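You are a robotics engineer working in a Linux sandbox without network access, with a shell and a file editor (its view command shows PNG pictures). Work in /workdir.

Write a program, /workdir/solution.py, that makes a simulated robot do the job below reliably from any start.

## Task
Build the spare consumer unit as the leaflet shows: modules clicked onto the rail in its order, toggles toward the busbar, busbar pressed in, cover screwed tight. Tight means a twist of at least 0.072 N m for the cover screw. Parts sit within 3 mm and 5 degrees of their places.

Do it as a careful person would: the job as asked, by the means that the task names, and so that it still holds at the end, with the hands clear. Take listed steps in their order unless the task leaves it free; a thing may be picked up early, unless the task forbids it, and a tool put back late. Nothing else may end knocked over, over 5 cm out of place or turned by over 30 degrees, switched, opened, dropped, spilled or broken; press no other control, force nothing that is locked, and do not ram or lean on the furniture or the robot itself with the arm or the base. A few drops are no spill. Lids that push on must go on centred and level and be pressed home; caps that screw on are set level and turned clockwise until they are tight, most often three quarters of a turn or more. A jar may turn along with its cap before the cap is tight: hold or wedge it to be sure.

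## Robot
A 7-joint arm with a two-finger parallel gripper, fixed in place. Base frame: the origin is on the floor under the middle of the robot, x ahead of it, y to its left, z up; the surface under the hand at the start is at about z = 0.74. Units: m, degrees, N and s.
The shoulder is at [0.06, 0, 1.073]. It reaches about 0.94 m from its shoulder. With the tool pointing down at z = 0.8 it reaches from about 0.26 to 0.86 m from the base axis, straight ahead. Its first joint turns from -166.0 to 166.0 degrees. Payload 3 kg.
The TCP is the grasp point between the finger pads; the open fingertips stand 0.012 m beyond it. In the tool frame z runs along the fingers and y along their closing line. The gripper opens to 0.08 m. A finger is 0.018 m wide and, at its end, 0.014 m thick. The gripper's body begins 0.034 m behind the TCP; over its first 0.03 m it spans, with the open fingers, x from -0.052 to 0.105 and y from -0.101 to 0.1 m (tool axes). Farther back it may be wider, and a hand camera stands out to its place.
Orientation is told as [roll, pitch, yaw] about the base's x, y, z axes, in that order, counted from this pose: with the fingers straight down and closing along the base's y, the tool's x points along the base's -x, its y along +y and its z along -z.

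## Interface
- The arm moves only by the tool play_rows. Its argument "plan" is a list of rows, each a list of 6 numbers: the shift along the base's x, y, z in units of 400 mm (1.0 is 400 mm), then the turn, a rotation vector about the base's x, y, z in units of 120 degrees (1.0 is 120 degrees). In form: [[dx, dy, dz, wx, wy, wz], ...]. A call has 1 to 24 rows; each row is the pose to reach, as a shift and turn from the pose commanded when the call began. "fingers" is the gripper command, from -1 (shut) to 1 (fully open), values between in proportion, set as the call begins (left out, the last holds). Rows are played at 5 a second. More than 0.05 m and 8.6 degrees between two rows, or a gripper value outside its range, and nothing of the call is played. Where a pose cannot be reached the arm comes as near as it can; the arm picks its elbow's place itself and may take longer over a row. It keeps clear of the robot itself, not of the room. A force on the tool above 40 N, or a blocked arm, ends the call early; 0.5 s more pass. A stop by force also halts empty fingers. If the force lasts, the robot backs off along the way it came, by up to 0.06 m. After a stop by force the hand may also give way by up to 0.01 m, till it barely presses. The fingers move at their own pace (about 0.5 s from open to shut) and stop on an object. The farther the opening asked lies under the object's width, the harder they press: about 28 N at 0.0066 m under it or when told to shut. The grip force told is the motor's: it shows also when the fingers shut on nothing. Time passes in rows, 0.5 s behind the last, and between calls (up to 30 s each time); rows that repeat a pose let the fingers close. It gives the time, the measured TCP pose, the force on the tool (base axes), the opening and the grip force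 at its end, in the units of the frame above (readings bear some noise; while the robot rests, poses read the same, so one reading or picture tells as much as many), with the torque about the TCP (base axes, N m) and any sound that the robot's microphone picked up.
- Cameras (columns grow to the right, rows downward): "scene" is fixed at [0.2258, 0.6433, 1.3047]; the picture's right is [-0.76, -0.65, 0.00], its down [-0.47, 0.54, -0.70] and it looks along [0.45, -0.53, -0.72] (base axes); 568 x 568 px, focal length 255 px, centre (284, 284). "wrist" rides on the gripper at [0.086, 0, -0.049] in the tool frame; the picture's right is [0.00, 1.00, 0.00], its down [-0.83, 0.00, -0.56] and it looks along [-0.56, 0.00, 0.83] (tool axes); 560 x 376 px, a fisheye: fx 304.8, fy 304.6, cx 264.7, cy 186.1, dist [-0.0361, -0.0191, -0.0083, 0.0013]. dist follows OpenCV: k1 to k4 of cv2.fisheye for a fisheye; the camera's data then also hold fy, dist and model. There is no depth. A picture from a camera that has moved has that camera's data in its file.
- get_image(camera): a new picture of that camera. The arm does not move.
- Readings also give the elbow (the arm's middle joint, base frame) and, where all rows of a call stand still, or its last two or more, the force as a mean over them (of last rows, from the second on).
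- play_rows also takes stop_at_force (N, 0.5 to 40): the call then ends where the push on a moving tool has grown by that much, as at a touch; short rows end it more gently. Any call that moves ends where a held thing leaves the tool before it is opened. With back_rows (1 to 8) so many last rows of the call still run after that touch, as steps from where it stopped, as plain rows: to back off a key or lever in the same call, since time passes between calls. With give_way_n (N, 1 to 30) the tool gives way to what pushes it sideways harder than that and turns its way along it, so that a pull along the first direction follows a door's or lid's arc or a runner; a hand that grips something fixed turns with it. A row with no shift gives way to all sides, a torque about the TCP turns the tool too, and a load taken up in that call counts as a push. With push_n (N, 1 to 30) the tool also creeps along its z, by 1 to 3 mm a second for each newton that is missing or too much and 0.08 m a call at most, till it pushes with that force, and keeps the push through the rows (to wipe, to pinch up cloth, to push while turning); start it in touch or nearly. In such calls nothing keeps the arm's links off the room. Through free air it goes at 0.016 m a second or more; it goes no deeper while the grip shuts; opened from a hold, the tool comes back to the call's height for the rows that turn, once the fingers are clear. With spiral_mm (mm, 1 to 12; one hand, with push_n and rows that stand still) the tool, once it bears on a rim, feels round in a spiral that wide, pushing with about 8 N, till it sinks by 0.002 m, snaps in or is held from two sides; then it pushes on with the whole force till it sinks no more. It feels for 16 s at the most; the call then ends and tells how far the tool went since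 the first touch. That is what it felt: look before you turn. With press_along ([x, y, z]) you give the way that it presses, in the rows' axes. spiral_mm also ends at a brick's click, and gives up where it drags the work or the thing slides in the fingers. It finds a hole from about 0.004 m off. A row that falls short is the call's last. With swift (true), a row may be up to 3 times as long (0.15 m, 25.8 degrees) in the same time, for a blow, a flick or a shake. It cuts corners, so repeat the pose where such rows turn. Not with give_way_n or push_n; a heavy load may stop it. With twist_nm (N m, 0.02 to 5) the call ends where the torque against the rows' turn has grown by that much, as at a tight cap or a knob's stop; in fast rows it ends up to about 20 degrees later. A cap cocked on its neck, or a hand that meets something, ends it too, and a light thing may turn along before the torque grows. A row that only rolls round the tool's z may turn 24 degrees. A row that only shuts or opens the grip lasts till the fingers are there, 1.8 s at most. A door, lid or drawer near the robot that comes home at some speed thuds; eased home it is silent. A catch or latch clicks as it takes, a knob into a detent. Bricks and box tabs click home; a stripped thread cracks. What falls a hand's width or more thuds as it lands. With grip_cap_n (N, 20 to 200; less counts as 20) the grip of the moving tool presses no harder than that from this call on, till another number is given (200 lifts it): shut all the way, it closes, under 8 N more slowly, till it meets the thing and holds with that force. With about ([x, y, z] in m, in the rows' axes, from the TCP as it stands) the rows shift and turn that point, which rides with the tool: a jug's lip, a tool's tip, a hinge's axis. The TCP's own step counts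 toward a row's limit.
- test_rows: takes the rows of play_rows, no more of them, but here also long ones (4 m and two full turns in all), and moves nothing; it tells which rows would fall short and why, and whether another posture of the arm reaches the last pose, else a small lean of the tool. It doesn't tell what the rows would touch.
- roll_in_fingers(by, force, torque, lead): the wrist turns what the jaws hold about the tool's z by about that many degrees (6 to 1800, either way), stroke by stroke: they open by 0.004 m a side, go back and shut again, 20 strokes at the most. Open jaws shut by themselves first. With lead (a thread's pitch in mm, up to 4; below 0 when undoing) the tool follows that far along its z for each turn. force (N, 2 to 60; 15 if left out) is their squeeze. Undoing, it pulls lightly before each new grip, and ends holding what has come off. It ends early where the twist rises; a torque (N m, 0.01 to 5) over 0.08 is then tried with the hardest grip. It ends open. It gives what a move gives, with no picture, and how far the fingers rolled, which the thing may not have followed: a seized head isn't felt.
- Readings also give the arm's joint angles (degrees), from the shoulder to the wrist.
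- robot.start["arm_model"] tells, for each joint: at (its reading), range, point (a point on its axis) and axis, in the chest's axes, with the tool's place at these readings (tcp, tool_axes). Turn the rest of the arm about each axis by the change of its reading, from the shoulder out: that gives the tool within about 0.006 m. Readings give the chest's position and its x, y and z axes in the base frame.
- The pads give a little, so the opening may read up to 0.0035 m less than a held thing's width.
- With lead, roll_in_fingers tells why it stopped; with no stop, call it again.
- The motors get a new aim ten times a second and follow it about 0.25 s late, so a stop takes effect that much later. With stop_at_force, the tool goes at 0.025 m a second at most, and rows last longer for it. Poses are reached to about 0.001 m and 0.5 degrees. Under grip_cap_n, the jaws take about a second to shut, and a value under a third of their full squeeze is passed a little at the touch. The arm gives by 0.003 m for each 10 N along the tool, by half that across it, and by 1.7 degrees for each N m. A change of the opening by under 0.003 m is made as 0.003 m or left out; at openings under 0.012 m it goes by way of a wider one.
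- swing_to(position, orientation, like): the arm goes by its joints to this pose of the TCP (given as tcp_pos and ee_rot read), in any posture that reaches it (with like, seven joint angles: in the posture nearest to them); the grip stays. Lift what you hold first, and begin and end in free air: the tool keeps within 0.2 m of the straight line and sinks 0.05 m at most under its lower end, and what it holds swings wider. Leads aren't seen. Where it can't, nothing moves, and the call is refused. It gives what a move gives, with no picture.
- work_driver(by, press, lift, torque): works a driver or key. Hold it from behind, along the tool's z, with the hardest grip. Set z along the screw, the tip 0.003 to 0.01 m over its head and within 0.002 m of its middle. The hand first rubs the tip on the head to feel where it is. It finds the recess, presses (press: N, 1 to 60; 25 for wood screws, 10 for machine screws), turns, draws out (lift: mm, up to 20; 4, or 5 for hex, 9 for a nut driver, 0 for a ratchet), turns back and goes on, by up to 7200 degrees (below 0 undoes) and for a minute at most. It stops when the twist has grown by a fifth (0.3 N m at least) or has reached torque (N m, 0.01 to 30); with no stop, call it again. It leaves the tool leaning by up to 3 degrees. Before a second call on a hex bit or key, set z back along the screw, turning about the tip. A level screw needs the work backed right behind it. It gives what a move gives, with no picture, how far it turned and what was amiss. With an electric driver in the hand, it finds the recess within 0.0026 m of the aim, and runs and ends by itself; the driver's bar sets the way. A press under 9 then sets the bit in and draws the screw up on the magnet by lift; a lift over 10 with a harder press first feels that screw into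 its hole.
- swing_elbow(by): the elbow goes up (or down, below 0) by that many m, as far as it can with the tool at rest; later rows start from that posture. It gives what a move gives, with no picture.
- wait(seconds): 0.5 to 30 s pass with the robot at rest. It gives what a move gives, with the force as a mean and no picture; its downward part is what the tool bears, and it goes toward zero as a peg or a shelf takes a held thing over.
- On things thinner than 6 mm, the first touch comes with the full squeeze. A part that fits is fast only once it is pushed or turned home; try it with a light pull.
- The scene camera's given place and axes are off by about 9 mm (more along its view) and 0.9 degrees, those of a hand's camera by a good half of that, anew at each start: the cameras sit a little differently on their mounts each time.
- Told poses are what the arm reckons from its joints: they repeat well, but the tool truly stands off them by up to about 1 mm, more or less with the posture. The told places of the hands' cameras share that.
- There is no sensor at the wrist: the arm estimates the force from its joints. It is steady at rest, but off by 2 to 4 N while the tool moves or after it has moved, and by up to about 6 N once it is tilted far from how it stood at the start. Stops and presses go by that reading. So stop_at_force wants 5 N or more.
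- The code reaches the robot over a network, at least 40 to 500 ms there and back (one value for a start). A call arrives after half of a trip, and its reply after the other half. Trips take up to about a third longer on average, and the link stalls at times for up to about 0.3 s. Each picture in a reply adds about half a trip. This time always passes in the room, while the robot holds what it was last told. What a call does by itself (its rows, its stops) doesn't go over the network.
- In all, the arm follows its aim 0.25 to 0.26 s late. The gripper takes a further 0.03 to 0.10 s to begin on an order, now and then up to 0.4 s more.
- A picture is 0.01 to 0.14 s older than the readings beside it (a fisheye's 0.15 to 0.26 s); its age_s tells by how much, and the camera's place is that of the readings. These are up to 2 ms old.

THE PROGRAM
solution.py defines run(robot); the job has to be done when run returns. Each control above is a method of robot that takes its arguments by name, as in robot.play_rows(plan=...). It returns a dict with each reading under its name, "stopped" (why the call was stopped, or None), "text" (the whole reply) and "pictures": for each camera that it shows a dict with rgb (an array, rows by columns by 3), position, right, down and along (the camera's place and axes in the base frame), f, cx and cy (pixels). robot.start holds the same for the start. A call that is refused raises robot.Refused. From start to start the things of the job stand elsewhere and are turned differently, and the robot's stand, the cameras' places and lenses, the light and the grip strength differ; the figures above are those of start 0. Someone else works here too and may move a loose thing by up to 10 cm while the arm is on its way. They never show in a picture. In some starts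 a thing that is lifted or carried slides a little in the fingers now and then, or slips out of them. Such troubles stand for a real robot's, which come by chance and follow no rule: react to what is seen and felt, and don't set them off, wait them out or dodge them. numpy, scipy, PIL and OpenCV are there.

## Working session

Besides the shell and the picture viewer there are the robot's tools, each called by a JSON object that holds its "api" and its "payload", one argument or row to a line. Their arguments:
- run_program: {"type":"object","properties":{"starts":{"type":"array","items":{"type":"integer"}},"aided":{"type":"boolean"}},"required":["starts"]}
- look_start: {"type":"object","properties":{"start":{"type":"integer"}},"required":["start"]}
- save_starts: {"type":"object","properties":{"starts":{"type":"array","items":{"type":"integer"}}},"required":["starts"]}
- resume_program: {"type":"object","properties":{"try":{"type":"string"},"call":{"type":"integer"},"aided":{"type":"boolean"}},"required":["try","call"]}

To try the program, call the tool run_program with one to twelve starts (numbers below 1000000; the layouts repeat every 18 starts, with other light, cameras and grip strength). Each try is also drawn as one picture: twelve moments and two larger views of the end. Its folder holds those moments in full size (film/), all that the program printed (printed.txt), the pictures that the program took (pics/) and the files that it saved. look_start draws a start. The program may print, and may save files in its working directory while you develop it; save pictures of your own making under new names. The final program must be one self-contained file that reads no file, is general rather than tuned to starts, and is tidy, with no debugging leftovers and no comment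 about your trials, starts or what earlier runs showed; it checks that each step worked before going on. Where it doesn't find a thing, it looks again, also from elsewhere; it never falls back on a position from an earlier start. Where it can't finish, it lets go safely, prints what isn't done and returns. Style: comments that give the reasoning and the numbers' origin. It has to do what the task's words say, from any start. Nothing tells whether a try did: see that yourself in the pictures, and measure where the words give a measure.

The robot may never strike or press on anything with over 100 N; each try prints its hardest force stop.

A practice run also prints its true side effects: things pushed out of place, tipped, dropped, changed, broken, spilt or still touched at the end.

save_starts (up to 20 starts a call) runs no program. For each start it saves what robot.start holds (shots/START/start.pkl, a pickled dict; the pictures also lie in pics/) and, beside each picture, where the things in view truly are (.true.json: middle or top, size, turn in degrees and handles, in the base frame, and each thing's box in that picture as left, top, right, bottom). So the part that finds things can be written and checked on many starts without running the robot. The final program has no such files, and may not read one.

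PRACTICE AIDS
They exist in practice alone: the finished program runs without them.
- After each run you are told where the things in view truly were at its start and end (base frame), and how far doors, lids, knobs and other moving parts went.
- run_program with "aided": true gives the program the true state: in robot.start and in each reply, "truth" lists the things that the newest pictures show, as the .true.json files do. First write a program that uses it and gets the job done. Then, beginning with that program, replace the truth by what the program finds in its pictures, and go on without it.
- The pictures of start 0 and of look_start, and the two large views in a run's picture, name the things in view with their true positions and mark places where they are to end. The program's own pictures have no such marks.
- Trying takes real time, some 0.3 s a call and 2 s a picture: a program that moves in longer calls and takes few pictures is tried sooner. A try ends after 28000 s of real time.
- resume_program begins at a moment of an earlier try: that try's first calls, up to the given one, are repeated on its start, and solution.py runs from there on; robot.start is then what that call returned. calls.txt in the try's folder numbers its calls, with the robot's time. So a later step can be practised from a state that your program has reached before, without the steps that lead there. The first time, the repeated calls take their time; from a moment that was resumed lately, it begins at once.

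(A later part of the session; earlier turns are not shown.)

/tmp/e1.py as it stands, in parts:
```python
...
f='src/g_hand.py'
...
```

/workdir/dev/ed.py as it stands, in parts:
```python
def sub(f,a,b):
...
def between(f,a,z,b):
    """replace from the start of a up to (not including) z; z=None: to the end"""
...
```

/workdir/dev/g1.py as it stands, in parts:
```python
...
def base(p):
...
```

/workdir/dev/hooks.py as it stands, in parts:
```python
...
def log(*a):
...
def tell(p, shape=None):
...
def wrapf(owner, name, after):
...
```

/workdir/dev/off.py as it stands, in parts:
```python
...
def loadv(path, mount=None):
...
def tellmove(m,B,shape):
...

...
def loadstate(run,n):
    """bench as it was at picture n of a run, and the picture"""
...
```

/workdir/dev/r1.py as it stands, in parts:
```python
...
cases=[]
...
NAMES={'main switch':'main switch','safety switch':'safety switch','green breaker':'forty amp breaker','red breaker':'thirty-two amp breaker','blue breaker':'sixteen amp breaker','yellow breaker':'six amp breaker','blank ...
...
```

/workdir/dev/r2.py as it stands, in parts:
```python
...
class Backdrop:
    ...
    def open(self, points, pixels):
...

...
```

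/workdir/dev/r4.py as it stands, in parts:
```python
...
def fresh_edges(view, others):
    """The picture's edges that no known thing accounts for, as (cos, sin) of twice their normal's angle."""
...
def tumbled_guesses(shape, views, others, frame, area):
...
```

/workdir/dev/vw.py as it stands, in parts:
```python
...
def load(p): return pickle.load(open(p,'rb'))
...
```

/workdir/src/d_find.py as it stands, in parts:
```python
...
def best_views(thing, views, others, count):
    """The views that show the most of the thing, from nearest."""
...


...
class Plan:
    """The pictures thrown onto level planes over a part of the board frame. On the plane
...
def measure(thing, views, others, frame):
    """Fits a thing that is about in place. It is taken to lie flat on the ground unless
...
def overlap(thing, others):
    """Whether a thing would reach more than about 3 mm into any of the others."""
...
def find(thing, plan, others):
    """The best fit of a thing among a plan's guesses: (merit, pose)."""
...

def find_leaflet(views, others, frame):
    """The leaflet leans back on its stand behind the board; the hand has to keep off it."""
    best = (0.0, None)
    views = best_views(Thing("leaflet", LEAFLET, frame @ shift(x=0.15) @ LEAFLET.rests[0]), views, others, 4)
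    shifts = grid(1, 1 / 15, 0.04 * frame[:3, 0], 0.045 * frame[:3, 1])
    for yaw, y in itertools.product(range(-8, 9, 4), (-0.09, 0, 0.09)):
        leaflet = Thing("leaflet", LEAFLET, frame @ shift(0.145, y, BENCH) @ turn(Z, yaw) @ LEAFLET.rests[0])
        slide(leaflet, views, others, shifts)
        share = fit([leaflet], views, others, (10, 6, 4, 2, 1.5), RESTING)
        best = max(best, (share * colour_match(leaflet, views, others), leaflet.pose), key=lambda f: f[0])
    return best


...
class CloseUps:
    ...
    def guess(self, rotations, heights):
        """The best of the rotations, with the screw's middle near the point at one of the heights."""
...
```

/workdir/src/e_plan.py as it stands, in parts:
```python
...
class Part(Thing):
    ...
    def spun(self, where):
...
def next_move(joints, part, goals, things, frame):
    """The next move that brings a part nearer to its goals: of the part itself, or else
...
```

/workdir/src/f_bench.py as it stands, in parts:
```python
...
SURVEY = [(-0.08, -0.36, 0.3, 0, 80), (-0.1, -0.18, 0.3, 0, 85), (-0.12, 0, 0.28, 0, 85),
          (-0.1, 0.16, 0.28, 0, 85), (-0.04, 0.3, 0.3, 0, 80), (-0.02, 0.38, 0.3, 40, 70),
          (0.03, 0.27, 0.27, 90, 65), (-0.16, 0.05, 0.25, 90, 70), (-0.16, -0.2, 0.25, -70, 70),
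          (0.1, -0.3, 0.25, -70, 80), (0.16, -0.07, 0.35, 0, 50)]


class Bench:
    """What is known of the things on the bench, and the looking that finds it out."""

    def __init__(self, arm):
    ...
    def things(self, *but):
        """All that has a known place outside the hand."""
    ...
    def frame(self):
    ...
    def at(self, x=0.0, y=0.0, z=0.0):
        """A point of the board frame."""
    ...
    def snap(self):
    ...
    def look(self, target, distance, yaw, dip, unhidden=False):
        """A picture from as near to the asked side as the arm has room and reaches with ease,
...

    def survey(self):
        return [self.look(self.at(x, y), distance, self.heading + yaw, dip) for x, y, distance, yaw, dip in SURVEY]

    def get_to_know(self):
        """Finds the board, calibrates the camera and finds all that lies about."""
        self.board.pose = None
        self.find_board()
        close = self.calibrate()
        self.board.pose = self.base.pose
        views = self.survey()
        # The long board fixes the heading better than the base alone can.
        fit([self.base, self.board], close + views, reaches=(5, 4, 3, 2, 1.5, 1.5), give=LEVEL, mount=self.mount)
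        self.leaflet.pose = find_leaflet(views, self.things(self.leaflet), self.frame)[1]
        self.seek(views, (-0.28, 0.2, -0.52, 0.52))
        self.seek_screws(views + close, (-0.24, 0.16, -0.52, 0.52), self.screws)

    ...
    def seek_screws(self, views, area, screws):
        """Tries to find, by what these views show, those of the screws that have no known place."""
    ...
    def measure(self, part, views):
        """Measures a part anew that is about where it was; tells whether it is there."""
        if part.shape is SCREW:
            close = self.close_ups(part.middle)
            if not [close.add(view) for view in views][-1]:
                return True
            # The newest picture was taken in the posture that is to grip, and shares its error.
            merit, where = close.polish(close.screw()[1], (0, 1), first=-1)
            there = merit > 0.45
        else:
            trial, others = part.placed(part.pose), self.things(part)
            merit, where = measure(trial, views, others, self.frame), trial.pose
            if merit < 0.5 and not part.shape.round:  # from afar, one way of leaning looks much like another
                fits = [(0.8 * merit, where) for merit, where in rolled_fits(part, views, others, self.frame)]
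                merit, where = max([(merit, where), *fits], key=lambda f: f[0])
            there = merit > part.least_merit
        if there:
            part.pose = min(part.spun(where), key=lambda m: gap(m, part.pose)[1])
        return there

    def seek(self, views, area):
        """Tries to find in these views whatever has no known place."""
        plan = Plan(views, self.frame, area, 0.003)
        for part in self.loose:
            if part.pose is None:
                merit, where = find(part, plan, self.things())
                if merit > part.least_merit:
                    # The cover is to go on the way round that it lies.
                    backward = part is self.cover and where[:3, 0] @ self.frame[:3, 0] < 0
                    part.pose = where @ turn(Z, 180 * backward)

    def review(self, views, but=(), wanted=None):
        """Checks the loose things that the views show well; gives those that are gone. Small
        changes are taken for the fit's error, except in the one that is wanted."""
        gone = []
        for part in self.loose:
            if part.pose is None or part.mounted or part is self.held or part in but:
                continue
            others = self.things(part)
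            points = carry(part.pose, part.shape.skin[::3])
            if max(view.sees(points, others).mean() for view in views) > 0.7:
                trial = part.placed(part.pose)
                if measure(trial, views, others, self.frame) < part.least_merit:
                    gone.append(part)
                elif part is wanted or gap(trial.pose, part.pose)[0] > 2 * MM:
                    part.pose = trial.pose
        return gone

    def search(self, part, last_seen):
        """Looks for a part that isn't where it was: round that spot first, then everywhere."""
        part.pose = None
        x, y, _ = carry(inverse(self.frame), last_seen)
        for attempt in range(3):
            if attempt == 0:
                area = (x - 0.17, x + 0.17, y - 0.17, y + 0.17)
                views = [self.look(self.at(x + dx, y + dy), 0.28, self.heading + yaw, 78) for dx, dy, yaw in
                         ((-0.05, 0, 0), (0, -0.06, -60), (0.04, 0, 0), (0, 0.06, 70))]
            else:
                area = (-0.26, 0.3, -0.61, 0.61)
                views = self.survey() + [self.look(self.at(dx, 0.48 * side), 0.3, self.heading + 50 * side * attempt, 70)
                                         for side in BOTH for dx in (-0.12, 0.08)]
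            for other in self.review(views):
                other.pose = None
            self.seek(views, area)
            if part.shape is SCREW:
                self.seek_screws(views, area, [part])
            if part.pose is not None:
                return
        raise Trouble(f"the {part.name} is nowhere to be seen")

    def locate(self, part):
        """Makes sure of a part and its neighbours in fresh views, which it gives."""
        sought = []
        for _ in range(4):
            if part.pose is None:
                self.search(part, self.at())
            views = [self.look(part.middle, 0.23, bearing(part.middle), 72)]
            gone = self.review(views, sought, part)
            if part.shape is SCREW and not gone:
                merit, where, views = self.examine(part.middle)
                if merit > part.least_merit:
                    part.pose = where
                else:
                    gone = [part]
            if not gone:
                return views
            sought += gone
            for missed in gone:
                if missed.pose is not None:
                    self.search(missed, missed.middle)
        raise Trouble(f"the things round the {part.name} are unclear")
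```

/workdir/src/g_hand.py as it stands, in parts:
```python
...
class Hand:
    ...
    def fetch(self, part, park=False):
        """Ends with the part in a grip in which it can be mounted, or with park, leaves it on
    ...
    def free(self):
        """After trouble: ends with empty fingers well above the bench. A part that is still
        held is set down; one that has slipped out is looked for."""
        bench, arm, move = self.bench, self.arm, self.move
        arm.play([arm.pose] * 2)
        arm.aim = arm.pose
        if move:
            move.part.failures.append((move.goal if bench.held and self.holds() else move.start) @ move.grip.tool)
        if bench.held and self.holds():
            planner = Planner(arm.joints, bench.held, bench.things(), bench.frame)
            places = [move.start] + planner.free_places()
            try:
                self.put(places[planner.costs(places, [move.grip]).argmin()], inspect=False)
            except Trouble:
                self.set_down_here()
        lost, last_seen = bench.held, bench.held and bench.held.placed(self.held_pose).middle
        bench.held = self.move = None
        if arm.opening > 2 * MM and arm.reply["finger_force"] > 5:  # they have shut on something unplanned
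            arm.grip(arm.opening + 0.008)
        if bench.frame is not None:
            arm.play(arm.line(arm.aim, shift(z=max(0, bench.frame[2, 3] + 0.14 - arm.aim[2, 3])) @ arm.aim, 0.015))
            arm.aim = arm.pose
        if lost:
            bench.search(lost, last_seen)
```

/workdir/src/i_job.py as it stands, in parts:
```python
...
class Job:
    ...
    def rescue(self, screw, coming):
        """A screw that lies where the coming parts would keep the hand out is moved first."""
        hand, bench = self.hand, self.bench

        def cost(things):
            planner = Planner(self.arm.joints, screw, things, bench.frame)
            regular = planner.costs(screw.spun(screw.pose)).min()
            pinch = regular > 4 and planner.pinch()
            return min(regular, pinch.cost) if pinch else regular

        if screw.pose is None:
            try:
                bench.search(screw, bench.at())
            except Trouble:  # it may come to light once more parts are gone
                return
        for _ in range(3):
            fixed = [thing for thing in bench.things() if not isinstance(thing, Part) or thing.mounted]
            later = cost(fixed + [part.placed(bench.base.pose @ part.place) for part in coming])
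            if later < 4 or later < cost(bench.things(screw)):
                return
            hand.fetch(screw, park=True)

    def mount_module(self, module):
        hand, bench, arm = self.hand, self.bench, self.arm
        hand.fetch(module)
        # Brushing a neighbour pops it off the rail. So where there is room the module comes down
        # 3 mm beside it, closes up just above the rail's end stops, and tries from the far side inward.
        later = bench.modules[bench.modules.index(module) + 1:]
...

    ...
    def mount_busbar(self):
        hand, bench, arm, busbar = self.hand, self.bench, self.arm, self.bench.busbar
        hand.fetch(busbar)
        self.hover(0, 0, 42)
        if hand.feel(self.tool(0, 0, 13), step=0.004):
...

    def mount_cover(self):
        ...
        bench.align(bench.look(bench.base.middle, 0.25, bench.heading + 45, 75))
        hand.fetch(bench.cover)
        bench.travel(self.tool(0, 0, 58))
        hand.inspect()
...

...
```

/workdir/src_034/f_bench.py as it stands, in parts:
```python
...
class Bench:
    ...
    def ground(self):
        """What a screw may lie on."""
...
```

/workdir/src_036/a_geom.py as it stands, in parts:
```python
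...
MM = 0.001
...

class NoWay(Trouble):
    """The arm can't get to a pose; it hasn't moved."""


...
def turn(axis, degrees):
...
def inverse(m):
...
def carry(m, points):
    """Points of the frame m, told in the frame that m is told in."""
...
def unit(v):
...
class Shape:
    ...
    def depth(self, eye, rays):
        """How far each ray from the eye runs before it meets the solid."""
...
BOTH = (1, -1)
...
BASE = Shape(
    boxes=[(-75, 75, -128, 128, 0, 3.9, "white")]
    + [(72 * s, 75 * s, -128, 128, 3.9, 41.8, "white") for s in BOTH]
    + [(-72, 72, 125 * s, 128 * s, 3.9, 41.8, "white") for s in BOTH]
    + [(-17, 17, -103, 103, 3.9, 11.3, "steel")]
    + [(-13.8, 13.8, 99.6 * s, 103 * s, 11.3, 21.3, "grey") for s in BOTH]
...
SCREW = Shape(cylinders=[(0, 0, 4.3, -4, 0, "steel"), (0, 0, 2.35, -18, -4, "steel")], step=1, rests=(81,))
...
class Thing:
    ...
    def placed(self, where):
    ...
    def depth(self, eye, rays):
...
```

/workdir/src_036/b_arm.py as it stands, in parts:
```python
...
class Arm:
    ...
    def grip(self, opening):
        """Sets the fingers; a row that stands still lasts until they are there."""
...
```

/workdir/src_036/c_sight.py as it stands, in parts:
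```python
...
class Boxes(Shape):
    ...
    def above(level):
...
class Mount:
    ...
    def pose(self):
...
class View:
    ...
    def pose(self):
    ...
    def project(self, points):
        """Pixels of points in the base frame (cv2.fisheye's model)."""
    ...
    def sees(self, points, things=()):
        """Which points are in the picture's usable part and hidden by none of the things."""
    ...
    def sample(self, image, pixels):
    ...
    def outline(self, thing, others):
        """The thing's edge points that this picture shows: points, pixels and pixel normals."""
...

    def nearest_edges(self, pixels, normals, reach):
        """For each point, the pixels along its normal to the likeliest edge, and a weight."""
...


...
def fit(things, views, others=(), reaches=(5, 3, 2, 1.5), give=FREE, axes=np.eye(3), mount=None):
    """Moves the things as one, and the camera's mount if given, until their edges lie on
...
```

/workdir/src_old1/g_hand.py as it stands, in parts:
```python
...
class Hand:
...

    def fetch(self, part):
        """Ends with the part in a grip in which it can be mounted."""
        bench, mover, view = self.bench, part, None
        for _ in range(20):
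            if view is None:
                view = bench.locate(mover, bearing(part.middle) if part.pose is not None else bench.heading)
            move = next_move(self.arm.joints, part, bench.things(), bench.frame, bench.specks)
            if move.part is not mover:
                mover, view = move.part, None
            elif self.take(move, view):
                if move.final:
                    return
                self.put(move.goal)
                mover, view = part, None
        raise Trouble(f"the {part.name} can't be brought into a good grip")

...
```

```bash
cd /workdir; for r in runs/03[0-9]_start*; do [ -f $r/log.txt ] && awk -v r=${r#runs/} '/\] move /{m=$4" "$5; f=($NF=="FINAL")} /take True/{t=$1} /held thing left the tool/{print r, m, f, t, $1}' $r/log.txt; done; cat src/h_driver.py
```

```text
030_start9    [434s
033_start18 screwdriver (-113.2,-294.8,13.2) 1 [856s [858s
033_start18 TROUBLE stopped 0 [856s [858s
033_start18 TROUBLE stopped 0 [856s [858s
033_start18 TROUBLE stopped 0 [856s [858s
034_start41 cover screw 1 [1050s [1163s
034_start44 safety switch 1 [357s [359s
034_start44 TROUBLE stopped 0 [357s [359s
034_start44 TROUBLE stopped 0 [357s [359s
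034_start44 TROUBLE stopped 0 [357s [359s
034_start45 main switch 1 [216s [254s
034_start45 TROUBLE stopped 0 [216s [254s
034_start45 TROUBLE stopped 0 [216s [254s
034_start45 TROUBLE stopped 0 [216s [254s
034_start45 main switch 1 [295s [296s
034_start45 TROUBLE stopped 0 [295s [296s
034_start45 TROUBLE stopped 0 [295s [296s
034_start45 TROUBLE stopped 0 [295s [296s
034_start45 cover screw 1 [1440s [1447s
034_start45 TROUBLE stopped 0 [1440s [1447s
034_start45 TROUBLE stopped 0 [1440s [1447s
034_start45 TROUBLE stopped 0 [1440s [1447s
034_start45 TROUBLE stopped 0 [1440s [1447s
034_start45 cover screw 1 [1440s [1552s
034_start45 TROUBLE stopped 0 [1440s [1552s
034_start45 TROUBLE stopped 0 [1440s [1552s
034_start45 TROUBLE stopped 0 [1440s [1552s
034_start45 TROUBLE stopped 0 [1440s [1552s
034_start53 yellow breaker 0 [198s [263s
034_start53 TROUBLE stopped 0 [198s [263s
034_start53 TROUBLE stopped 0 [198s [263s
034_start53 TROUBLE stopped 0 [198s [263s
034_start53 red breaker 1 [519s [521s
034_start53 TROUBLE stopped 0 [519s [521s
034_start53 TROUBLE stopped 0 [519s [521s
034_start53 TROUBLE stopped 0 [519s [521s
034_start53 yellow breaker 1 [709s [873s
034_start53 TROUBLE stopped 0 [709s [873s
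034_start53 TROUBLE stopped 0 [709s [873s
034_start53 TROUBLE stopped 0 [709s [873s
034_start53 blank module 1 [1016s [1020s
034_start53 TROUBLE stopped 0 [1016s [1020s
034_start53 TROUBLE stopped 0 [1016s [1020s
034_start53 TROUBLE stopped 0 [1016s [1020s
035_start60 busbar (-116.5,85.7,4.2) 0 [560s [622s
035_start60 TROUBLE stopped 0 [560s [622s
035_start60 TROUBLE stopped 0 [560s [622s
035_start60 TROUBLE stopped 0 [560s [622s
036_start38 blue breaker 1 [403s [405s
036_start38 TROUBLE stopped 0 [403s [405s
036_start38 TROUBLE stopped 0 [403s [405s
036_start38 TROUBLE stopped 0 [403s [405s
036_start44 blue breaker 1 [438s [476s
036_start44 TROUBLE stopped 0 [438s [476s
036_start44 TROUBLE stopped 0 [438s [476s
036_start44 TROUBLE stopped 0 [438s [476s
036_start44 yellow breaker 1 [590s [632s
036_start44 TROUBLE stopped 0 [590s [632s
036_start44 TROUBLE stopped 0 [590s [632s
036_start44 TROUBLE stopped 0 [590s [632s
036_start44 cover screw 0 [1154s [1155s
036_start44 TROUBLE stopped 0 [1154s [1155s
036_start44 TROUBLE stopped 0 [1154s [1155s
036_start44 TROUBLE stopped 0 [1154s [1155s
036_start44 TROUBLE stopped 0 [1154s [1155s
036_start53 safety switch 0 [351s [353s
036_start53 TROUBLE stopped 0 [351s [353s
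036_start53 TROUBLE stopped 0 [351s [353s
036_start53 TROUBLE stopped 0 [351s [353s
036_start53 red breaker 0 [404s [406s
036_start53 TROUBLE stopped 0 [404s [406s
036_start53 TROUBLE stopped 0 [404s [406s
036_start53 TROUBLE stopped 0 [404s [406s
036_start60 blank module 1 [572s [574s
036_start60 TROUBLE stopped 0 [572s [574s
036_start60 TROUBLE stopped 0 [572s [574s
036_start60 TROUBLE stopped 0 [572s [574s
038_start15 green breaker 0 [240s [304s
038_start15 TROUBLE stopped 0 [240s [304s
038_start15 TROUBLE stopped 0 [240s [304s
038_start15 TROUBLE stopped 0 [240s [304s
038_start15 safety switch 1 [437s [484s
038_start15 TROUBLE stopped 0 [437s [484s
038_start15 TROUBLE stopped 0 [437s [484s
038_start15 TROUBLE stopped 0 [437s [484s


# ---------------------------------------------------------------------------- the screwdriver

LEAD = 0.8 * MM    # of the M5 thread
STROKE = 270       # degrees: the most of the cross's quarter turns that the last joint has room for
RECESS = 2.8 * MM  # how far the tip sinks into a screw's head


def find_tip(view, guess):
    """The driver's tip in the tool's frame, at the guess's length: where a dark rod with a
    round end stands out from the white cover. Gives (merit, tip); a true one has over 0.2."""
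    angles = np.radians(np.r_[np.arange(-90, 91, 15), [-90, 90] * 4])
    outward = np.stack([np.cos(angles), np.sin(angles), 0 * angles], 1) * MM
    back = np.r_[[4.5] * 13, np.repeat((8, 12, 16, 20), 2)][:, None] * MM * Z
    tips = guess + grid(0.012, 0.0003)
    inside, outside = (np.log(view.sample(view.rgb, view.project(carry(view.tool, tips[:, None] - back + r * outward)))
                              .mean(-1) + 4) for r in (1.8, 3.8))
    merit = (outside - inside).mean(1)
    return merit.max(), tips[merit.argmax()]


class Screwdriver:
    """Takes the driver, stands it in line with the tool and works it stroke by stroke."""

    def __init__(self, hand):
        self.hand, self.bench, self.arm = hand, hand.bench, hand.arm
        self.part, self.in_use = self.bench.driver, False

    @property
    def tip(self):
        """In the tool's frame."""
        return self.bench.in_hand[:3, 3]

    @property
    def level(self):
        return self.bench.base.pose[2, 3] + PLATE

    def hold(self, tip):
        """Notes where the tip is; from there the driver runs through the TCP."""
        self.bench.in_hand = pose(tip) @ turn(Y, np.degrees(np.arctan2(tip[0], tip[2]))) @ turn(X, 180)

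    def pivot(self, tip, axis):
        """Swings the driver about a point for its tip until it lies along an axis. The tool
        keeps its orientation, so the round handle turns between the pads, which takes 2 N."""
        arm, start, length = self.arm, self.hand.held_pose[:3, 2], np.linalg.norm(self.tip)
        stopped = arm.play([pose(tip + length * unit(start + (axis - start) * part), arm.aim[:3, :3])
                            for part in (*np.linspace(0, 1, 21), 1, 1)])
        arm.aim = arm.pose
        self.hold(carry(inverse(arm.pose), tip))
        self.hand.check_hold()
        if stopped:
            raise Trouble("the driver doesn't swing between the fingers")

    def take(self):
        """The driver lies flat and can't be taken from behind. So it is taken aslant, and its
        shank is then pushed upright against the end of the screws' block."""
        hand, bench, arm = self.hand, self.bench, self.arm
        hand.fetch(self.part)
        self.in_use, tool = True, hand.tool_for(bench.frame @ self.part.place)
        bench.travel(shift(z=0.04) @ tool)
        if hand.feel(tool, step=0.005):
            raise Trouble("the driver met something on its way to the block")
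        arm.move(tool)
        self.pivot(bench.at(*CORNER), Z)
        arm.move(pose(0.01 * bench.frame[:3, 1] + 0.05 * Z) @ arm.aim, step=0.02)

    def put_back(self):
        """Stands the tip on its old place, or as near as there is room, and swings the handle down."""
        hand, bench, part, grip = self.hand, self.bench, self.part, self.hand.move.grip
        planner, home = Planner(self.arm.joints, part, bench.things(), bench.frame), part.placed(part.home)
        places = [nudged(home.pose, np.r_[x, y, 0, 0, 0, angle], home.middle)
                  for x, y in spots(0.03, 0.03, 0.01) for angle in (0, -0.2, 0.2)] + planner.free_places()
        places = [spun for place in places for spun in part.spun(place)]
        away = [np.linalg.norm(carry(place, DRIVER.skin) - carry(home.pose, DRIVER.skin), axis=1).mean() for place in places]
        costs = planner.costs(places, [grip])[:, 0] + 200 * np.array(away)
        place = places[np.where(planner.relief.clearance(places, DRIVER.skin, 2) > -3 * MM, costs, np.inf).argmin()]
        tool = pose(place[:3, 3], (place @ grip.tool)[:3, :3]) @ pose(-self.tip)
        bench.travel(shift(z=0.025) @ tool)
        hand.feel(shift(z=-0.025) @ tool, step=0.003)
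        tip = hand.held_pose[:3, 3]
        self.pivot(tip, unit(carry(place, np.linalg.norm(self.tip) * Z) + 0.004 * Z - tip))
        hand.feel(shift(z=-0.008) @ self.arm.aim, step=0.002)
        self.in_use = False
        hand.let_go()
        part.pose = place

    def is_home(self):
        """The task allows 5 cm and 30 degrees; this allows 4 cm and 25."""
        part, home = self.part, self.part.placed(self.part.home)
        return part.pose is not None and self.bench.held is not part \
            and np.linalg.norm(part.middle - home.middle) < 0.04 and part.pose[:3, 2] @ home.pose[:3, 2] > 0.91

    def tool(self, screw, height, x=0.0, y=0.0):
        """The tool's pose at the start of a stroke, with the tip at a height over the cover
        and off the screw by x and y. The last joint is then half a stroke from its middle."""
        tip = carry(self.bench.base.pose, (x, screw.place[1, 3] + y, 0)) * (1, 1, 0) + (self.level + height) * Z
        roll = self.arm.joints.limits[6].mean() - STROKE / 2
        return tool_pose(tip, bearing(tip - self.arm.joints.points[0]) - roll) @ pose(-self.tip)

    def height(self):
        """How high over the cover the tip is."""
        return self.hand.held_pose[2, 3] - self.level

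    def gauge(self, screw):
        """Measures on the bare cover beside a screw where the tip is: its length by touch and
        the rest in a picture, which also shows where the unit stands."""
        hand, bench, arm = self.hand, self.bench, self.arm
        spot = (-0.042, -0.008 * np.sign(screw.place[1, 3]))
        bench.travel(self.tool(screw, 0.025, *spot))
        if not hand.feel(self.tool(screw, -0.012, *spot), step=0.002):
            raise Trouble("the driver's tip doesn't meet the cover")
        self.hold(self.tip + self.height() * Z)
        arm.move(self.tool(screw, 0.008, *spot))
        view = bench.snap()
        merit, tip = find_tip(view, self.tip * Z)
        if merit < 0.15 or tip[2] > 0.19:  # beyond that, the pads leave the handle
            raise Trouble("the driver has slid in the fingers")
        self.hold(tip)
        bench.align(view)
        hand.rise(0.012)

    def land(self, screw, x=0.0, y=0.0):
        """Sets the tip down on the screw; tells whether it is in the recess. Until their
        crosses line up it stands 1.3 mm higher than the recess's floor."""
        arm, floor = self.arm, screw.pose[2, 3] - RECESS - self.level
        over = self.tool(screw, floor + RECESS + 0.005, x, y)
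        arm.move(pose((*over[:2, 3], max(over[2, 3], arm.aim[2, 3])), over[:3, :3]), over, step=0.02)
        miss = carry(over, self.tip) - carry(arm.pose, self.tip)
        touched = self.hand.feel(pose(miss - (RECESS + 0.009) * Z) @ arm.pose, step=0.002)
        return touched and abs(self.height() - floor) < 2.1 * MM

    def roll(self, angles, **options):
        """Presses on with about 6 N and turns clockwise about the tip, following the thread."""
        arm = self.arm
        start = pose((*arm.aim[:2, 3], arm.pose[2, 3] - 0.0025), arm.aim[:3, :3])
        stopped = arm.play([start @ pose(self.tip) @ turn(Z, angle) @ pose(angle / 360 * LEAD * Z - self.tip)
                            for angle in angles], **options)
        self.hand.check_hold()
        return stopped

    def withdraw(self, height):
        """A tip that still bears on the recess's flanks sticks in it and would lift the unit,
        so it first turns back, by less than the play between them."""
        arm = self.arm
        arm.play([arm.aim @ pose(self.tip) @ turn(Z, -10) @ pose(-self.tip)])
        arm.aim = arm.pose
        arm.move(shift(z=height) @ arm.aim, step=0.003)

    def snug(self):
        """A stroke in steps, with the twist read at rest; tells whether it has risen. The task asks
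        for 0.072 N m and single readings scatter by as much, so two in a row must be far above that."""
        twists = [self.arm.reply["ft_torque"][2]] * 2
        for _ in range(STROKE // 8):
            self.roll([8])
            twists.append(self.arm.reply["ft_torque"][2])
            grown = np.array(twists[-2:]) - np.median(twists[:-2])
            if grown.min() > 0.18 and grown.mean() > 0.27 or grown[-1] > 0.6:
                return True
        return False

    def tighten(self, screw):
        """Nine strokes bring the head down on the cover, where the tip is 1 mm over it."""
        hand, arm = self.hand, self.arm
        self.gauge(screw)
        slowly = False
        for _ in range(16):
            if not self.land(screw):  # the driver may have slid in the fingers
                hand.rise(0.015)
                self.gauge(screw)
                if not any(self.land(screw, *spot * MM) for spot in spots(2.5, 2.5, 1.7)):
                    raise Trouble("the driver doesn't find the screw's recess")
            self.roll([0, 0])
            if slowly or screw.pose[2, 3] - self.level < RECESS + 2 * MM:
                slowly, screw.tight = False, self.snug() and self.height() < 2.5 * MM
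            else:
                slowly = bool(self.roll(np.linspace(0, STROKE, 24), twist_nm=0.4))
            screw.pose = shift(z=self.level + self.height() + RECESS - screw.pose[2, 3]) @ screw.pose
            self.withdraw(0.008)
            if screw.tight:
                return hand.rise(0.02)
            back = arm.reply["joint angles"][6] - arm.joints.limits[6].mean() + STROKE / 2
            arm.play([arm.aim @ turn(Z, -angle) for angle in np.linspace(0, back, 16)[1:]])
        raise Trouble("the screw doesn't get tight")
```

```bash
cd /workdir; PYTHONPATH=dev python3 - <<'E'
from ed import *
sub('src/c_sight.py','''    def nearest_edges(self''','''    def fresh_edges(self, things):
        """The edges that none of the things accounts for, each as the cosine and sine of twice
        its normal's angle. In that form, crossing edges and grain cancel when they are blurred."""
        gx, gy = (slope / np.float32(64) for slope in self.slopes)
        doubled = np.stack([(gx * gx - gy * gy).mean(2), (2 * gx * gy).mean(2)], 2)
        strength = np.clip((np.sqrt(np.linalg.norm(doubled, axis=2)) - 1) / 4, 0, 1)
        for thing in things:
            _, pixels, normals = self.outline(thing, [t for t in things if t is not thing])
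            along = 3 * normals[:, ::-1] * (1, -1)
            cv2.polylines(strength, np.int32(np.stack([pixels - along, pixels + along], 1) + 0.5), False, 0, 3)
        return unit(doubled) * strength[..., None]

    def nearest_edges(self''')
sub('src/d_find.py','''def find_leaflet(''','''def tumbled_guesses(shape, views, others, spot):
    """(merit, pose) for a shape that may lie any way up on other things, within two of its
    radii of a spot on the ground. The pictures are thrown into a block of cells; for each of
    many orientations, the best shift is where its edges and paints gather the most."""
    size = shape.radius / 15 * np.array([1, 1, 2])  # from above, heights are the least distinct
    counts, layer = np.array([85, 85, 29]), 85 * 85
    points = spot + (np.indices(counts).reshape(3, -1, order="F").T - (42, 42, 9)) * size
    paints = sorted(set(shape.paints) & set(views[0].paints))
    lines, colours = np.zeros((3, 3, len(points)), np.float32), np.zeros((len(paints), len(points)), np.float32)
    for view in views:
        pixels, seen = view.project(points), view.sees(points, others) / len(views)
        u, v = unit(np.stack([view.project(points + MM * e) - pixels for e in np.eye(3)], 2)).transpose(1, 2, 0)
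        cos, sin = view.sample(cv2.GaussianBlur(view.fresh_edges(others), (0, 0), 0.9 * size[0] / MM), pixels).T * seen
        lines += cos * (v * v[:, None] - u * u[:, None]) - 2 * sin * u * v[:, None]  # t lines t scores a direction t
        colours += [view.paint(paint, pixels) * seen for paint in paints]
    rng, guesses = np.random.default_rng(0), []

    def gathered(field, marks, rotation, count):
        """For each place of the shape's middle, the field's mean at those marks that show from above."""
        marks, eye = rng.permutation(marks)[:count], shape.middle + 4 * shape.radius * rotation[2]
        marks = marks[shape.depth(eye, unit(marks - eye)) > np.linalg.norm(marks - eye, axis=1) - 0.4 * MM]
        starts = np.int32(np.round((marks - shape.middle) @ rotation.T / size) @ (1, 85, layer)) + 8 * layer
        return sum((field[start:start + 13 * layer] for start in starts), np.zeros(13 * layer, np.float32)), len(starts)

    for rotation in Rotation.from_quat(rng.normal(size=(2500, 4))).as_matrix():  # about 15 degrees apart
        edges, tangents = shape.outline(shape.middle + 4 * shape.radius * rotation[2])
        parts = [gathered(np.float32(np.outer(t, t).ravel()) @ lines.reshape(9, -1), marks, rotation, 130 * len(marks) // len(edges))
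                 for t, along in zip(rotation.T, tangents.T) for marks in [edges[np.abs(along) > 0.7]]]
        merit = 0.03 + sum(total for total, _ in parts) / sum(count for _, count in parts)
        for paint, colour in zip(paints, colours):
            total, count = gathered(colour, shape.skin[shape.skin_paints == paint], rotation, 24)
            merit *= ((total + 0.3) / (count + 1)) ** (1 / len(paints))
        guesses.append((merit.max(), pose(points[8 * layer + merit.argmax()], rotation) @ pose(-shape.middle)))
    return sorted(guesses, key=lambda guess: -guess[0])


def find_tumbled(thing, views, others, frame, spot):
    """The best fit, however it lies, of a thing that has fallen near a spot: (merit, pose)."""
    fits = []
    for _, where in tumbled_guesses(thing.shape, views, others, spot)[:40]:
        trial = thing.placed(where)
        fit([trial], views, others, thing.shape.radius * np.array([200, 160, 130, 100]))
        fits.append((measure(trial, views, others, frame) * (not overlap(trial, others)), trial.pose))
    return max(fits, key=lambda f: f[0])


def find_leaflet(''')
E
cat > dev/r5.py <<'E'
from r1 import *
sel = [int(a) for a in sys.argv[1:]]
for k in sel:
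    if k < 100:
        run, i, name, n, x, y = cases[k]
        b, v = loadstate(run, n); views = [loadv(f'/workdir/runs/{run}/v{n + j:03d}.pkl', b.mount) for j in range(5)]
        m = b.modules[i]; spot = b.at(x * MM, y * MM)
        truth = [t['centre'] for t in pickle.load(open(f'/workdir/runs/{run}/truth{n}.pkl', 'rb')) if t['name'] == NAMES[name]]
    else:
        run = ['038_start0', '038_start12', '038_start15'][k // 100 - 1]
        b, v = loadstate(run, 23); m = [b.cover, b.driver, b.busbar][k % 100]; name = m.name
        views = best_views(m, [loadv(f'/workdir/runs/{run}/v{j:03d}.pkl', b.mount) for j in range(9, 20)], b.things(m), 4)
        truth = [m.middle]; spot = m.middle * (1, 1, 0) + (0.03, -0.04, b.frame[2, 3])
    t0 = time.time(); merit, where = find_tumbled(m, views, b.things(m), b.frame, spot)
    err = min([np.linalg.norm(np.array(t) - m.placed(where).middle) for t in truth] or [9]) * 1e3
    print(k, name, f'{merit:.2f} err {err:.0f} t {time.time() - t0:.0f}', tell(m.placed(where), b.frame), flush=True)
    pickle.dump((merit, where), open(f'/workdir/data/tumble{k}.pkl', 'wb'))
E
export OMP_NUM_THREADS=1; (./o r5.py 100 101 102 200 201 0 1 2 3 4 5 6 7 8 9 > /tmp/a.txt 2>&1 & ./o r5.py 202 300 301 302 10 11 12 13 14 15 16 17 18 19 > /tmp/b.txt 2>&1; wait); cat /tmp/a.txt /tmp/b.txt | tail -32
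```

```text
100 cover 0.78 err 0 t 20 (10.0,-287.9,25.7) up[-0.0, 0.0, 1.0] yaw-0
101 screwdriver 0.48 err 1 t 16 (-115.3,-295.0,11.1) up[-0.0, 1.0, 0.07] yaw180
102 busbar 0.68 err 1 t 12 (-148.9,-67.4,5.1) up[1.0, 0.0, 0.09] yaw174
200 cover 0.83 err 0 t 18 (10.3,-287.9,25.7) up[-0.0, 0.0, 1.0] yaw0
201 screwdriver 0.45 err 2 t 17 (-114.7,-294.8,9.8) up[-0.0, 1.0, 0.09] yaw180
0 main switch 0.64 err 1 t 16 (-42.7,92.5,60.9) up[-0.61, 0.11, 0.79] yaw14
1 green breaker 0.80 err 1 t 20 (10.3,-62.7,23.9) up[-0.01, 0.99, 0.11] yaw6
2 blank module 0.71 err 1 t 15 (-32.0,86.7,67.7) up[0.56, -0.79, -0.24] yaw-43
3 safety switch 0.72 err 1 t 18 (8.7,56.3,29.1) up[-0.0, -1.0, 0.0] yaw-84
4 blue breaker 0.68 err 0 t 17 (-45.8,102.3,70.7) up[-0.1, -0.86, 0.5] yaw82
5 red breaker 0.74 err 1 t 15 (-10.9,167.7,34.4) up[0.63, 0.55, -0.55] yaw-152
6 green breaker 0.74 err 1 t 18 (-20.7,167.7,8.7) up[0.0, -1.0, 0.0] yaw-3
7 blank module 0.80 err 1 t 18 (-21.8,45.8,19.0) up[0.15, 0.99, -0.01] yaw-4
8 blue breaker 0.66 err 1 t 17 (39.5,-79.6,68.8) up[-0.71, 0.71, -0.0] yaw0
9 blank module 0.70 err 1 t 17 (-14.3,31.2,42.5) up[0.12, -0.0, 0.99] yaw-19
202 busbar 0.71 err 0 t 11 (-187.8,38.9,4.2) up[-1.0, -0.0, 0.0] yaw-111
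300 cover 0.84 err 0 t 18 (9.9,-288.3,25.7) up[0.0, 0.0, 1.0] yaw0
301 screwdriver 0.42 err 0 t 16 (-114.9,-295.5,11.8) up[0.0, 1.0, 0.05] yaw-180
302 busbar 0.72 err 0 t 12 (-198.4,153.2,4.4) up[-1.0, 0.0, 0.05] yaw113
10 red breaker 0.74 err 1 t 18 (-33.3,37.0,29.7) up[0.23, 0.95, 0.22] yaw-44
11 safety switch 0.77 err 1 t 17 (-35.7,33.2,59.4) up[-0.04, -0.99, -0.16] yaw-18
12 red breaker 0.65 err 2 t 18 (29.5,172.0,8.7) up[0.0, -1.0, 0.0] yaw-6
13 blue breaker 0.61 err 1 t 20 (-24.7,63.3,18.5) up[0.14, -0.99, -0.09] yaw34
14 yellow breaker 0.62 err 1 t 17 (-59.4,-19.4,96.8) up[0.58, -0.01, 0.82] yaw-1
15 yellow breaker 0.70 err 1 t 16 (45.3,63.0,36.4) up[0.28, -0.87, -0.41] yaw61
16 green breaker 0.70 err 1 t 17 (-15.7,39.1,27.9) up[0.38, 0.92, -0.0] yaw3
17 blue breaker 0.17 err 58 t 16 (-18.2,38.0,27.1) up[0.37, 0.93, 0.01] yaw1
18 safety switch 0.74 err 0 t 20 (4.1,31.3,28.6) up[0.0, -1.0, 0.01] yaw9
19 yellow breaker 0.20 err 46 t 15 (-61.2,167.9,62.7) up[-0.14, -0.68, -0.72] yaw-10
```

```bash
cd /workdir; cat > dev/r6.py <<'E'
from r1 import *
sel = [int(a) for a in sys.argv[1:]]
for k in sel:
    run, i, name, n, x, y = cases[k]
    b, v = loadstate(run, n); m = b.modules[i]
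    merit, m.pose = pickle.load(open(f'/workdir/data/tumble{k}.pkl', 'rb'))
    t0 = time.time()
    try:
        mv = next_move(b.arm.joints, m, m.spun(b.base.pose @ m.place), b.things(), b.frame)
        t = inverse(b.frame) @ mv.start @ mv.grip.tool
        print(k, mv.part.name, tellmove(mv, b.frame, mv.part.shape), 'rough' * mv.grip.rough, f'cost {mv.cost:.1f} roll {np.degrees(np.arcsin(t[2,1])):.0f} t {time.time() - t0:.0f}', flush=True)
    except Trouble as e: print(k, name, tell(m, b.frame), e, f't {time.time() - t0:.0f}', flush=True)
E
export OMP_NUM_THREADS=1; (./o r6.py 0 1 2 3 4 5 6 7 8 > /tmp/a.txt 2>&1 & ./o r6.py 9 10 11 12 13 14 15 16 18 > /tmp/b.txt 2>&1; wait); cat /tmp/a.txt /tmp/b.txt | tail -32
```

```text
0 main switch (-42.7,92.5,60.9) up[-0.61, 0.11, 0.79] yaw14 tool yaw -171 pitch -17 -> (-150.0,100.0,37.6) up[0.0, 0.0, 1.0] yaw-120 tool yaw 60 pitch 20 w35   cost 4.1 roll -6 t 7
1 green breaker (10.3,-62.7,23.9) up[-0.01, 0.99, 0.11] yaw6 tool yaw -174 pitch -0 -> (170.0,-460.0,-3.3) up[0.0, 1.0, 0.0] yaw-30 tool yaw 150 pitch 0 w63   cost 12.9 roll 6 t 4
2 blank module (-32.0,86.7,67.7) up[0.56, -0.79, -0.24] yaw-43 tool yaw -60 pitch -0 -> (90.0,-490.0,5.3) up[0.09, -0.99, -0.14] yaw-106 tool yaw -120 pitch 30 w74  rough cost 5.9 roll 0 t 7
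3 safety switch (8.7,56.3,29.1) up[-0.0, -1.0, 0.0] yaw-84 tool yaw -174 pitch -15 -> (-10.0,-480.0,25.7) up[0.0, -0.0, 1.0] yaw-30 tool yaw -120 pitch 75 w45   cost 8.0 roll -0 t 4
4 blue breaker (-45.8,102.3,70.7) up[-0.1, -0.86, 0.5] yaw82 tool yaw 172 pitch 47 -> (-0.0,18.0,44.2) up[0.0, -0.0, 1.0] yaw-0 tool yaw 90 pitch -12 w45 FINAL  cost 3.6 roll 6 t 3
5 red breaker (-10.9,167.7,34.4) up[0.63, 0.55, -0.55] yaw-152 tool yaw 60 pitch 0 -> (-70.0,-480.0,12.1) up[0.31, 0.93, -0.18] yaw-98 tool yaw 101 pitch -30 w62  rough cost 8.4 roll 0 t 6
6 blue breaker (-114.9,194.9,37.7) up[0.0, -0.0, 1.0] yaw-0 tool yaw 90 pitch 0 -> (-130.0,-130.0,37.7) up[0.0, -0.0, 1.0] yaw-0 tool yaw 90 pitch 0 w45   cost 0.7 roll -0 t 8
7 blank module (-21.8,45.8,19.0) up[0.15, 0.99, -0.01] yaw-4 tool yaw -13 pitch -15 -> (40.0,260.0,18.4) up[-0.13, 0.99, 0.07] yaw160 tool yaw 150 pitch -0 w74  rough cost 8.6 roll 8 t 7
8 blue breaker (39.5,-79.6,68.8) up[-0.71, 0.71, -0.0] yaw0 tool yaw 0 pitch 25 -> (-10.0,-540.0,-3.3) up[0.0, 1.0, 0.0] yaw-0 tool yaw 0 pitch -20 w63   cost 18.4 roll 0 t 4
9 blank module (-14.3,31.2,42.5) up[0.12, -0.0, 0.99] yaw-19 tool yaw 71 pitch 0 -> (-0.1,90.2,40.5) up[-0.0, -0.0, 1.0] yaw0 tool yaw 90 pitch 0 w45 FINAL  cost 0.0 roll -7 t 0
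10 red breaker (-33.3,37.0,29.7) up[0.23, 0.95, 0.22] yaw-44 tool yaw -45 pitch -0 -> (-150.0,-120.0,20.2) up[-0.03, 0.97, 0.22] yaw-119 tool yaw -120 pitch 15 w74  rough cost 5.5 roll -0 t 7
11 safety switch (-35.7,33.2,59.4) up[-0.04, -0.99, -0.16] yaw-18 tool yaw 72 pitch 9 -> (-70.0,-480.0,5.7) up[-0.0, -1.0, 0.0] yaw180 tool yaw -90 pitch 0 w45   cost 9.6 roll 2 t 6
12 red breaker (29.5,172.0,8.7) up[0.0, -1.0, 0.0] yaw-6 tool yaw 84 pitch 15 -> (-130.0,-480.0,-3.3) up[-0.0, -1.0, 0.0] yaw-180 tool yaw -90 pitch 15 w45   cost 13.4 roll -0 t 3
13 blue breaker (-24.7,63.3,18.5) up[0.14, -0.99, -0.09] yaw34 tool yaw 45 pitch -0 -> (-150.0,180.0,20.7) up[0.16, -0.96, -0.22] yaw80 tool yaw 90 pitch 0 w74  rough cost 9.8 roll 8 t 7
14 yellow breaker (-59.4,-19.4,96.8) up[0.58, -0.01, 0.82] yaw-1 tool yaw -1 pitch -15 -> (-150.0,-120.0,37.7) up[-0.0, 0.0, 1.0] yaw-60 tool yaw -60 pitch 20 w17   cost 4.2 roll -0 t 4
15 yellow breaker (45.3,63.0,36.4) up[0.28, -0.87, -0.41] yaw61 tool yaw 45 pitch 0 -> (-150.0,-100.0,21.8) up[0.03, -0.93, -0.36] yaw165 tool yaw 150 pitch 15 w62  rough cost 7.3 roll 0 t 6
16 green breaker (-15.7,39.1,27.9) up[0.38, 0.92, -0.0] yaw3 tool yaw 30 pitch 0 -> (-150.0,-100.0,21.2) up[0.16, 0.98, 0.11] yaw95 tool yaw 120 pitch 15 w62  rough cost 8.1 roll 0 t 7
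18 safety switch (4.1,31.3,28.6) up[0.0, -1.0, 0.01] yaw9 tool yaw 99 pitch -0 -> (-10.0,-480.0,5.7) up[-0.0, -1.0, 0.0] yaw180 tool yaw -90 pitch -0 w45   cost 8.9 roll -0 t 5
```

```bash
cd /workdir; cp -r src src_038; PYTHONPATH=dev python3 - <<'E'
from ed import *
between('src/d_find.py','def tumbled_guesses(','def find_tumbled(','''class Block:
    """The pictures thrown into a block of cells round a spot on the ground, for a shape that
    may lie any way up on other things, within two of its radii of that spot."""

    SIDE, LEVELS, SPARE = 85, 13, 8  # cells across; levels for the shape's middle, and below and above them

    def __init__(self, shape, views, others, spot):
        self.shape, self.size = shape, shape.radius / 15 * np.array([1, 1, 2])  # heights are the least distinct
        cells = np.indices((self.SIDE, self.SIDE, self.LEVELS + 2 * self.SPARE)).reshape(3, -1, order="F").T
        points = spot + (cells - (self.SIDE // 2, self.SIDE // 2, self.SPARE + 1)) * self.size
        self.middles = points[self.SPARE * self.SIDE ** 2:-self.SPARE * self.SIDE ** 2]
        self.paints = {paint: np.zeros(len(points), np.float32) for paint in sorted(views[0].paints) if paint in shape.paints}
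        # For each cell a matrix M; t M t tells how well an edge of direction t shows there.
        self.lines = np.zeros((3, 3, len(points)), np.float32)
        for view in views:
            pixels, share = view.project(points), view.sees(points, others) / len(views)
            u, v = unit(np.stack([view.project(points + MM * e) - pixels for e in np.eye(3)], 2)).transpose(1, 2, 0)
            edges = cv2.GaussianBlur(view.fresh_edges(others), (0, 0), 0.9 * self.size[0] / MM)
            cos, sin = view.sample(edges, pixels).T * share
            self.lines += cos * (v * v[:, None] - u * u[:, None]) - 2 * sin * u * v[:, None]
            for paint, field in self.paints.items():
                field += view.paint(paint, pixels) * share

    def guess(self, rotation):
        """(merit, pose) where the shape, turned so, gathers the most of edges and of its paints."""
        shape, count = self.shape, len(self.middles)
        eye = shape.middle + 4 * shape.radius * rotation[2]

        def gather(field, marks, most):
            marks = marks[::1 + len(marks) // most]
            marks = marks[shape.depth(eye, unit(marks - eye)) > np.linalg.norm(marks - eye, axis=1) - 0.4 * MM]
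            cells = np.round((marks - shape.middle) @ rotation.T / self.size) + (0, 0, self.SPARE)
            starts = np.int32(cells @ (1, self.SIDE, self.SIDE ** 2))
            return sum((field[start:start + count] for start in starts), np.zeros(count, np.float32)), len(starts)

        edges, tangents = shape.outline(eye)
        totals, counts = zip(*(gather(np.float32(np.outer(t, t).ravel()) @ self.lines.reshape(9, -1), edges[along],
                                      1 + int(150 * along.mean())) for t, along in zip(rotation.T, np.abs(tangents.T) > 0.7)))
        merit = 0.03 + sum(totals) / sum(counts)
        for paint, field in self.paints.items():
            total, marks = gather(field, shape.skin[shape.skin_paints == paint], 29)
            merit *= ((total + 0.3) / (marks + 1)) ** (1 / len(self.paints))
        return merit.max(), pose(self.middles[merit.argmax()], rotation) @ pose(-shape.middle)


''')
between('src/d_find.py','def find_tumbled(','def find_leaflet(','''def find_tumbled(thing, views, others, frame, spot):
    """The best fit, however it lies, of a thing that has fallen near a spot: (merit, pose)."""
    block, fits = Block(thing.shape, views, others, spot), []
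    rotations = Rotation.from_quat(np.random.default_rng(0).normal(size=(3000, 4)))  # some 15 degrees apart
    for _, where in sorted(map(block.guess, rotations.as_matrix()), key=lambda guess: -guess[0])[:50]:
        trial = thing.placed(where)
        fit([trial], views, others, thing.shape.radius * np.array([200, 160, 130, 100]))
        fits.append((measure(trial, views, others, frame) * (not overlap(trial, others)), trial.pose))
    return max(fits, key=lambda f: f[0])


''')
sub('src/a_geom.py','''class NoWay(Trouble):''','''class Lost(Exception):
    """A part is nowhere on the bench."""


class NoWay(Trouble):''')
f='src/f_bench.py'
between(f,'    def seek(self, views, area):','    def review(','''    def seek(self, views, area, spot=None):
        """Tries to find in these views whatever has no known place: in an area of the ground, and
        near a spot also on top of other things. Among so many poses, false fits reach 0.3."""
        plan = Plan(views, self.frame, area, 0.003)
        for part in self.loose:
            if part.pose is None:
                merit, where = find(part, plan, self.things())
                if merit < 0.55 and spot is not None:
                    tumbled = find_tumbled(part, views, self.things(), self.frame, spot)
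                    merit, where = tumbled if tumbled[0] > max(merit, 0.33) else (merit, where)
                if merit > part.least_merit:
                    # The cover is to go on the way round that it lies.
                    backward = part is self.cover and where[:3, 0] @ self.frame[:3, 0] < 0
                    part.pose = where @ turn(Z, 180 * backward)

''')
between(f,'    def search(self, part, last_seen):','    def locate(','''    def search(self, part, last_seen):
        """Looks for a part that isn't where it was: round that spot first, then over the whole
        bench, and at last from near at each piece of it."""
        def around(x, y):
            return self.survey([(x + dx, y + dy, *side) for dx, dy, *side in AROUND]), \\
                (x - 0.17, x + 0.17, y - 0.17, y + 0.17), self.at(x, y)

        def sweeps(x, y):
            yield around(x, y)
            yield self.survey(SURVEY + BENCH_ENDS), (-0.26, 0.3, -0.61, 0.61), None
            pieces = itertools.product((-0.14, 0.04), (0, 0.2, -0.2, 0.42, -0.42))
            yield from itertools.starmap(around, sorted(pieces, key=lambda p: np.hypot(p[0] - x, p[1] - y)))

        part.pose = None
        for views, area, spot in sweeps(*carry(inverse(self.frame), last_seen)[:2]):
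            for other in self.review(views):
                other.pose = None
            self.seek(views, area, spot)
            if part.shape is SCREW:
                self.seek_screws(views, area, [part])
            if part.pose is not None:
                return self.seek(views, area, spot)  # it may have hidden another one
        raise Lost(f"the {part.name} is nowhere to be seen")

''')
between(f,'    def survey(self):','    def get_to_know(','''    def survey(self, wishes):
        views = []
        for x, y, distance, yaw, dip in wishes:
            with contextlib.suppress(NoWay):
                views.append(self.look(self.at(x, y), distance, self.heading + yaw, dip))
        return views or [self.snap()]

''')
sub(f,'views = self.survey()\n','views = self.survey(SURVEY)\n')
sub(f,'''(0.16, -0.07, 0.35, 0, 50)]
''','''(0.16, -0.07, 0.35, 0, 50)]
BENCH_ENDS = [(x, 0.48 * side, 0.3, 50 * side, 70) for side in BOTH for x in (-0.12, 0.08)]
# And views of one spot, with x and y counted from it.
AROUND = [(-0.05, 0, 0.28, 0, 78), (0, -0.06, 0.28, -60, 78), (0.04, 0, 0.28, 0, 78), (0, 0.06, 0.28, 70, 78),
          (0, 0, 0.25, 30, 55)]
''')
sub(f,'''            there = merit > part.least_merit
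''','''            if part in self.modules:  # end for end, a module differs only in its toggle and its slot
                trial = part.placed(where @ turn(Z, 180))
                merit, where = max((merit, where), (0.85 * measure(trial, views, others, self.frame), trial.pose),
                                   key=lambda f: f[0])
            there = merit > part.least_merit
''')
f='src/i_job.py'
sub(f,'''            except Trouble:  # it may come''','''            except Lost:  # it may come''')
sub(f,'''    def mount_module(self, module):
        hand, bench, arm = self.hand, self.bench, self.arm
        hand.fetch(module)
''','''    def fetch(self, part):
        """Takes a part for the unit, after clearing away whatever else has fallen into that."""
        bench = self.bench
        for other in bench.loose:
            if other is not part and other.pose is not None and not other.mounted:
                points = carry(inverse(bench.base.pose) @ other.pose, other.shape.skin)
                if (np.abs(points[:, :2]) < BASE.high[:2]).all(1).mean() > 0.05:
                    self.hand.fetch(other, park=True)
        self.hand.fetch(part)

    def mount_module(self, module):
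        hand, bench, arm = self.hand, self.bench, self.arm
        self.fetch(module)
''')
sub(f,'        hand.fetch(busbar)\n','        self.fetch(busbar)\n')
sub(f,'        hand.fetch(bench.cover)\n','        self.fetch(bench.cover)\n')
sub('src/g_hand.py','bench.frame[2, 3] + 0.14 - arm.aim','bench.frame[2, 3] + 0.17 - arm.aim')
E
cat >> dev/hooks.py <<'E'
wrapf(None, 'find_tumbled', lambda r, t, *a: log('tumbled', t.name, round(r[0], 2), tell(r[1], t.shape)))
E
export OMP_NUM_THREADS=1; (./o r5.py 100 101 102 0 1 2 3 4 5 6 7 8  > /tmp/a.txt 2>&1 & ./o r5.py 301 9 10 11 12 13 14 15 16 17 18 20 > /tmp/b.txt 2>&1; wait); cat /tmp/a.txt /tmp/b.txt | cut -c1-50
```

```text
100 cover 0.78 err 0 t 28 (10.0,-287.9,25.7) up[-0
101 screwdriver 0.48 err 1 t 23 (-115.3,-295.0,11.
102 busbar 0.68 err 1 t 17 (-148.9,-67.4,5.1) up[1
0 main switch 0.64 err 1 t 22 (-42.7,92.5,60.9) up
1 green breaker 0.80 err 1 t 25 (10.3,-62.7,23.9) 
2 blank module 0.71 err 1 t 17 (-32.0,86.7,67.7) u
3 safety switch 0.48 err 1 t 22 (8.7,56.3,29.1) up
4 blue breaker 0.68 err 0 t 21 (-45.8,102.3,70.7) 
5 red breaker 0.74 err 1 t 19 (-10.9,167.7,34.4) u
6 green breaker 0.78 err 1 t 22 (-20.6,167.7,8.6) 
7 blank module 0.80 err 1 t 23 (-21.8,45.8,19.0) u
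8 blue breaker 0.66 err 1 t 23 (39.5,-79.6,68.8) u
301 screwdriver 0.42 err 0 t 23 (-114.9,-295.5,11.
9 blank module 0.70 err 1 t 21 (-14.3,31.2,42.5) u
10 red breaker 0.74 err 1 t 25 (-33.3,37.0,29.7) u
11 safety switch 0.77 err 1 t 24 (-35.7,33.2,59.4)
12 red breaker 0.65 err 2 t 24 (29.5,172.0,8.7) up
13 blue breaker 0.61 err 1 t 24 (-24.7,63.3,18.5) 
14 yellow breaker 0.62 err 1 t 21 (-59.4,-19.4,96.
15 yellow breaker 0.70 err 1 t 21 (45.3,63.0,36.4)
16 green breaker 0.70 err 1 t 22 (-15.7,39.1,27.9)
17 blue breaker 0.70 err 1 t 21 (-36.3,91.4,38.4) 
18 safety switch 0.74 err 0 t 25 (4.1,31.3,28.6) u
20 blank module 0.46 err 873 t 23 (4.5,27.5,37.9) 
```

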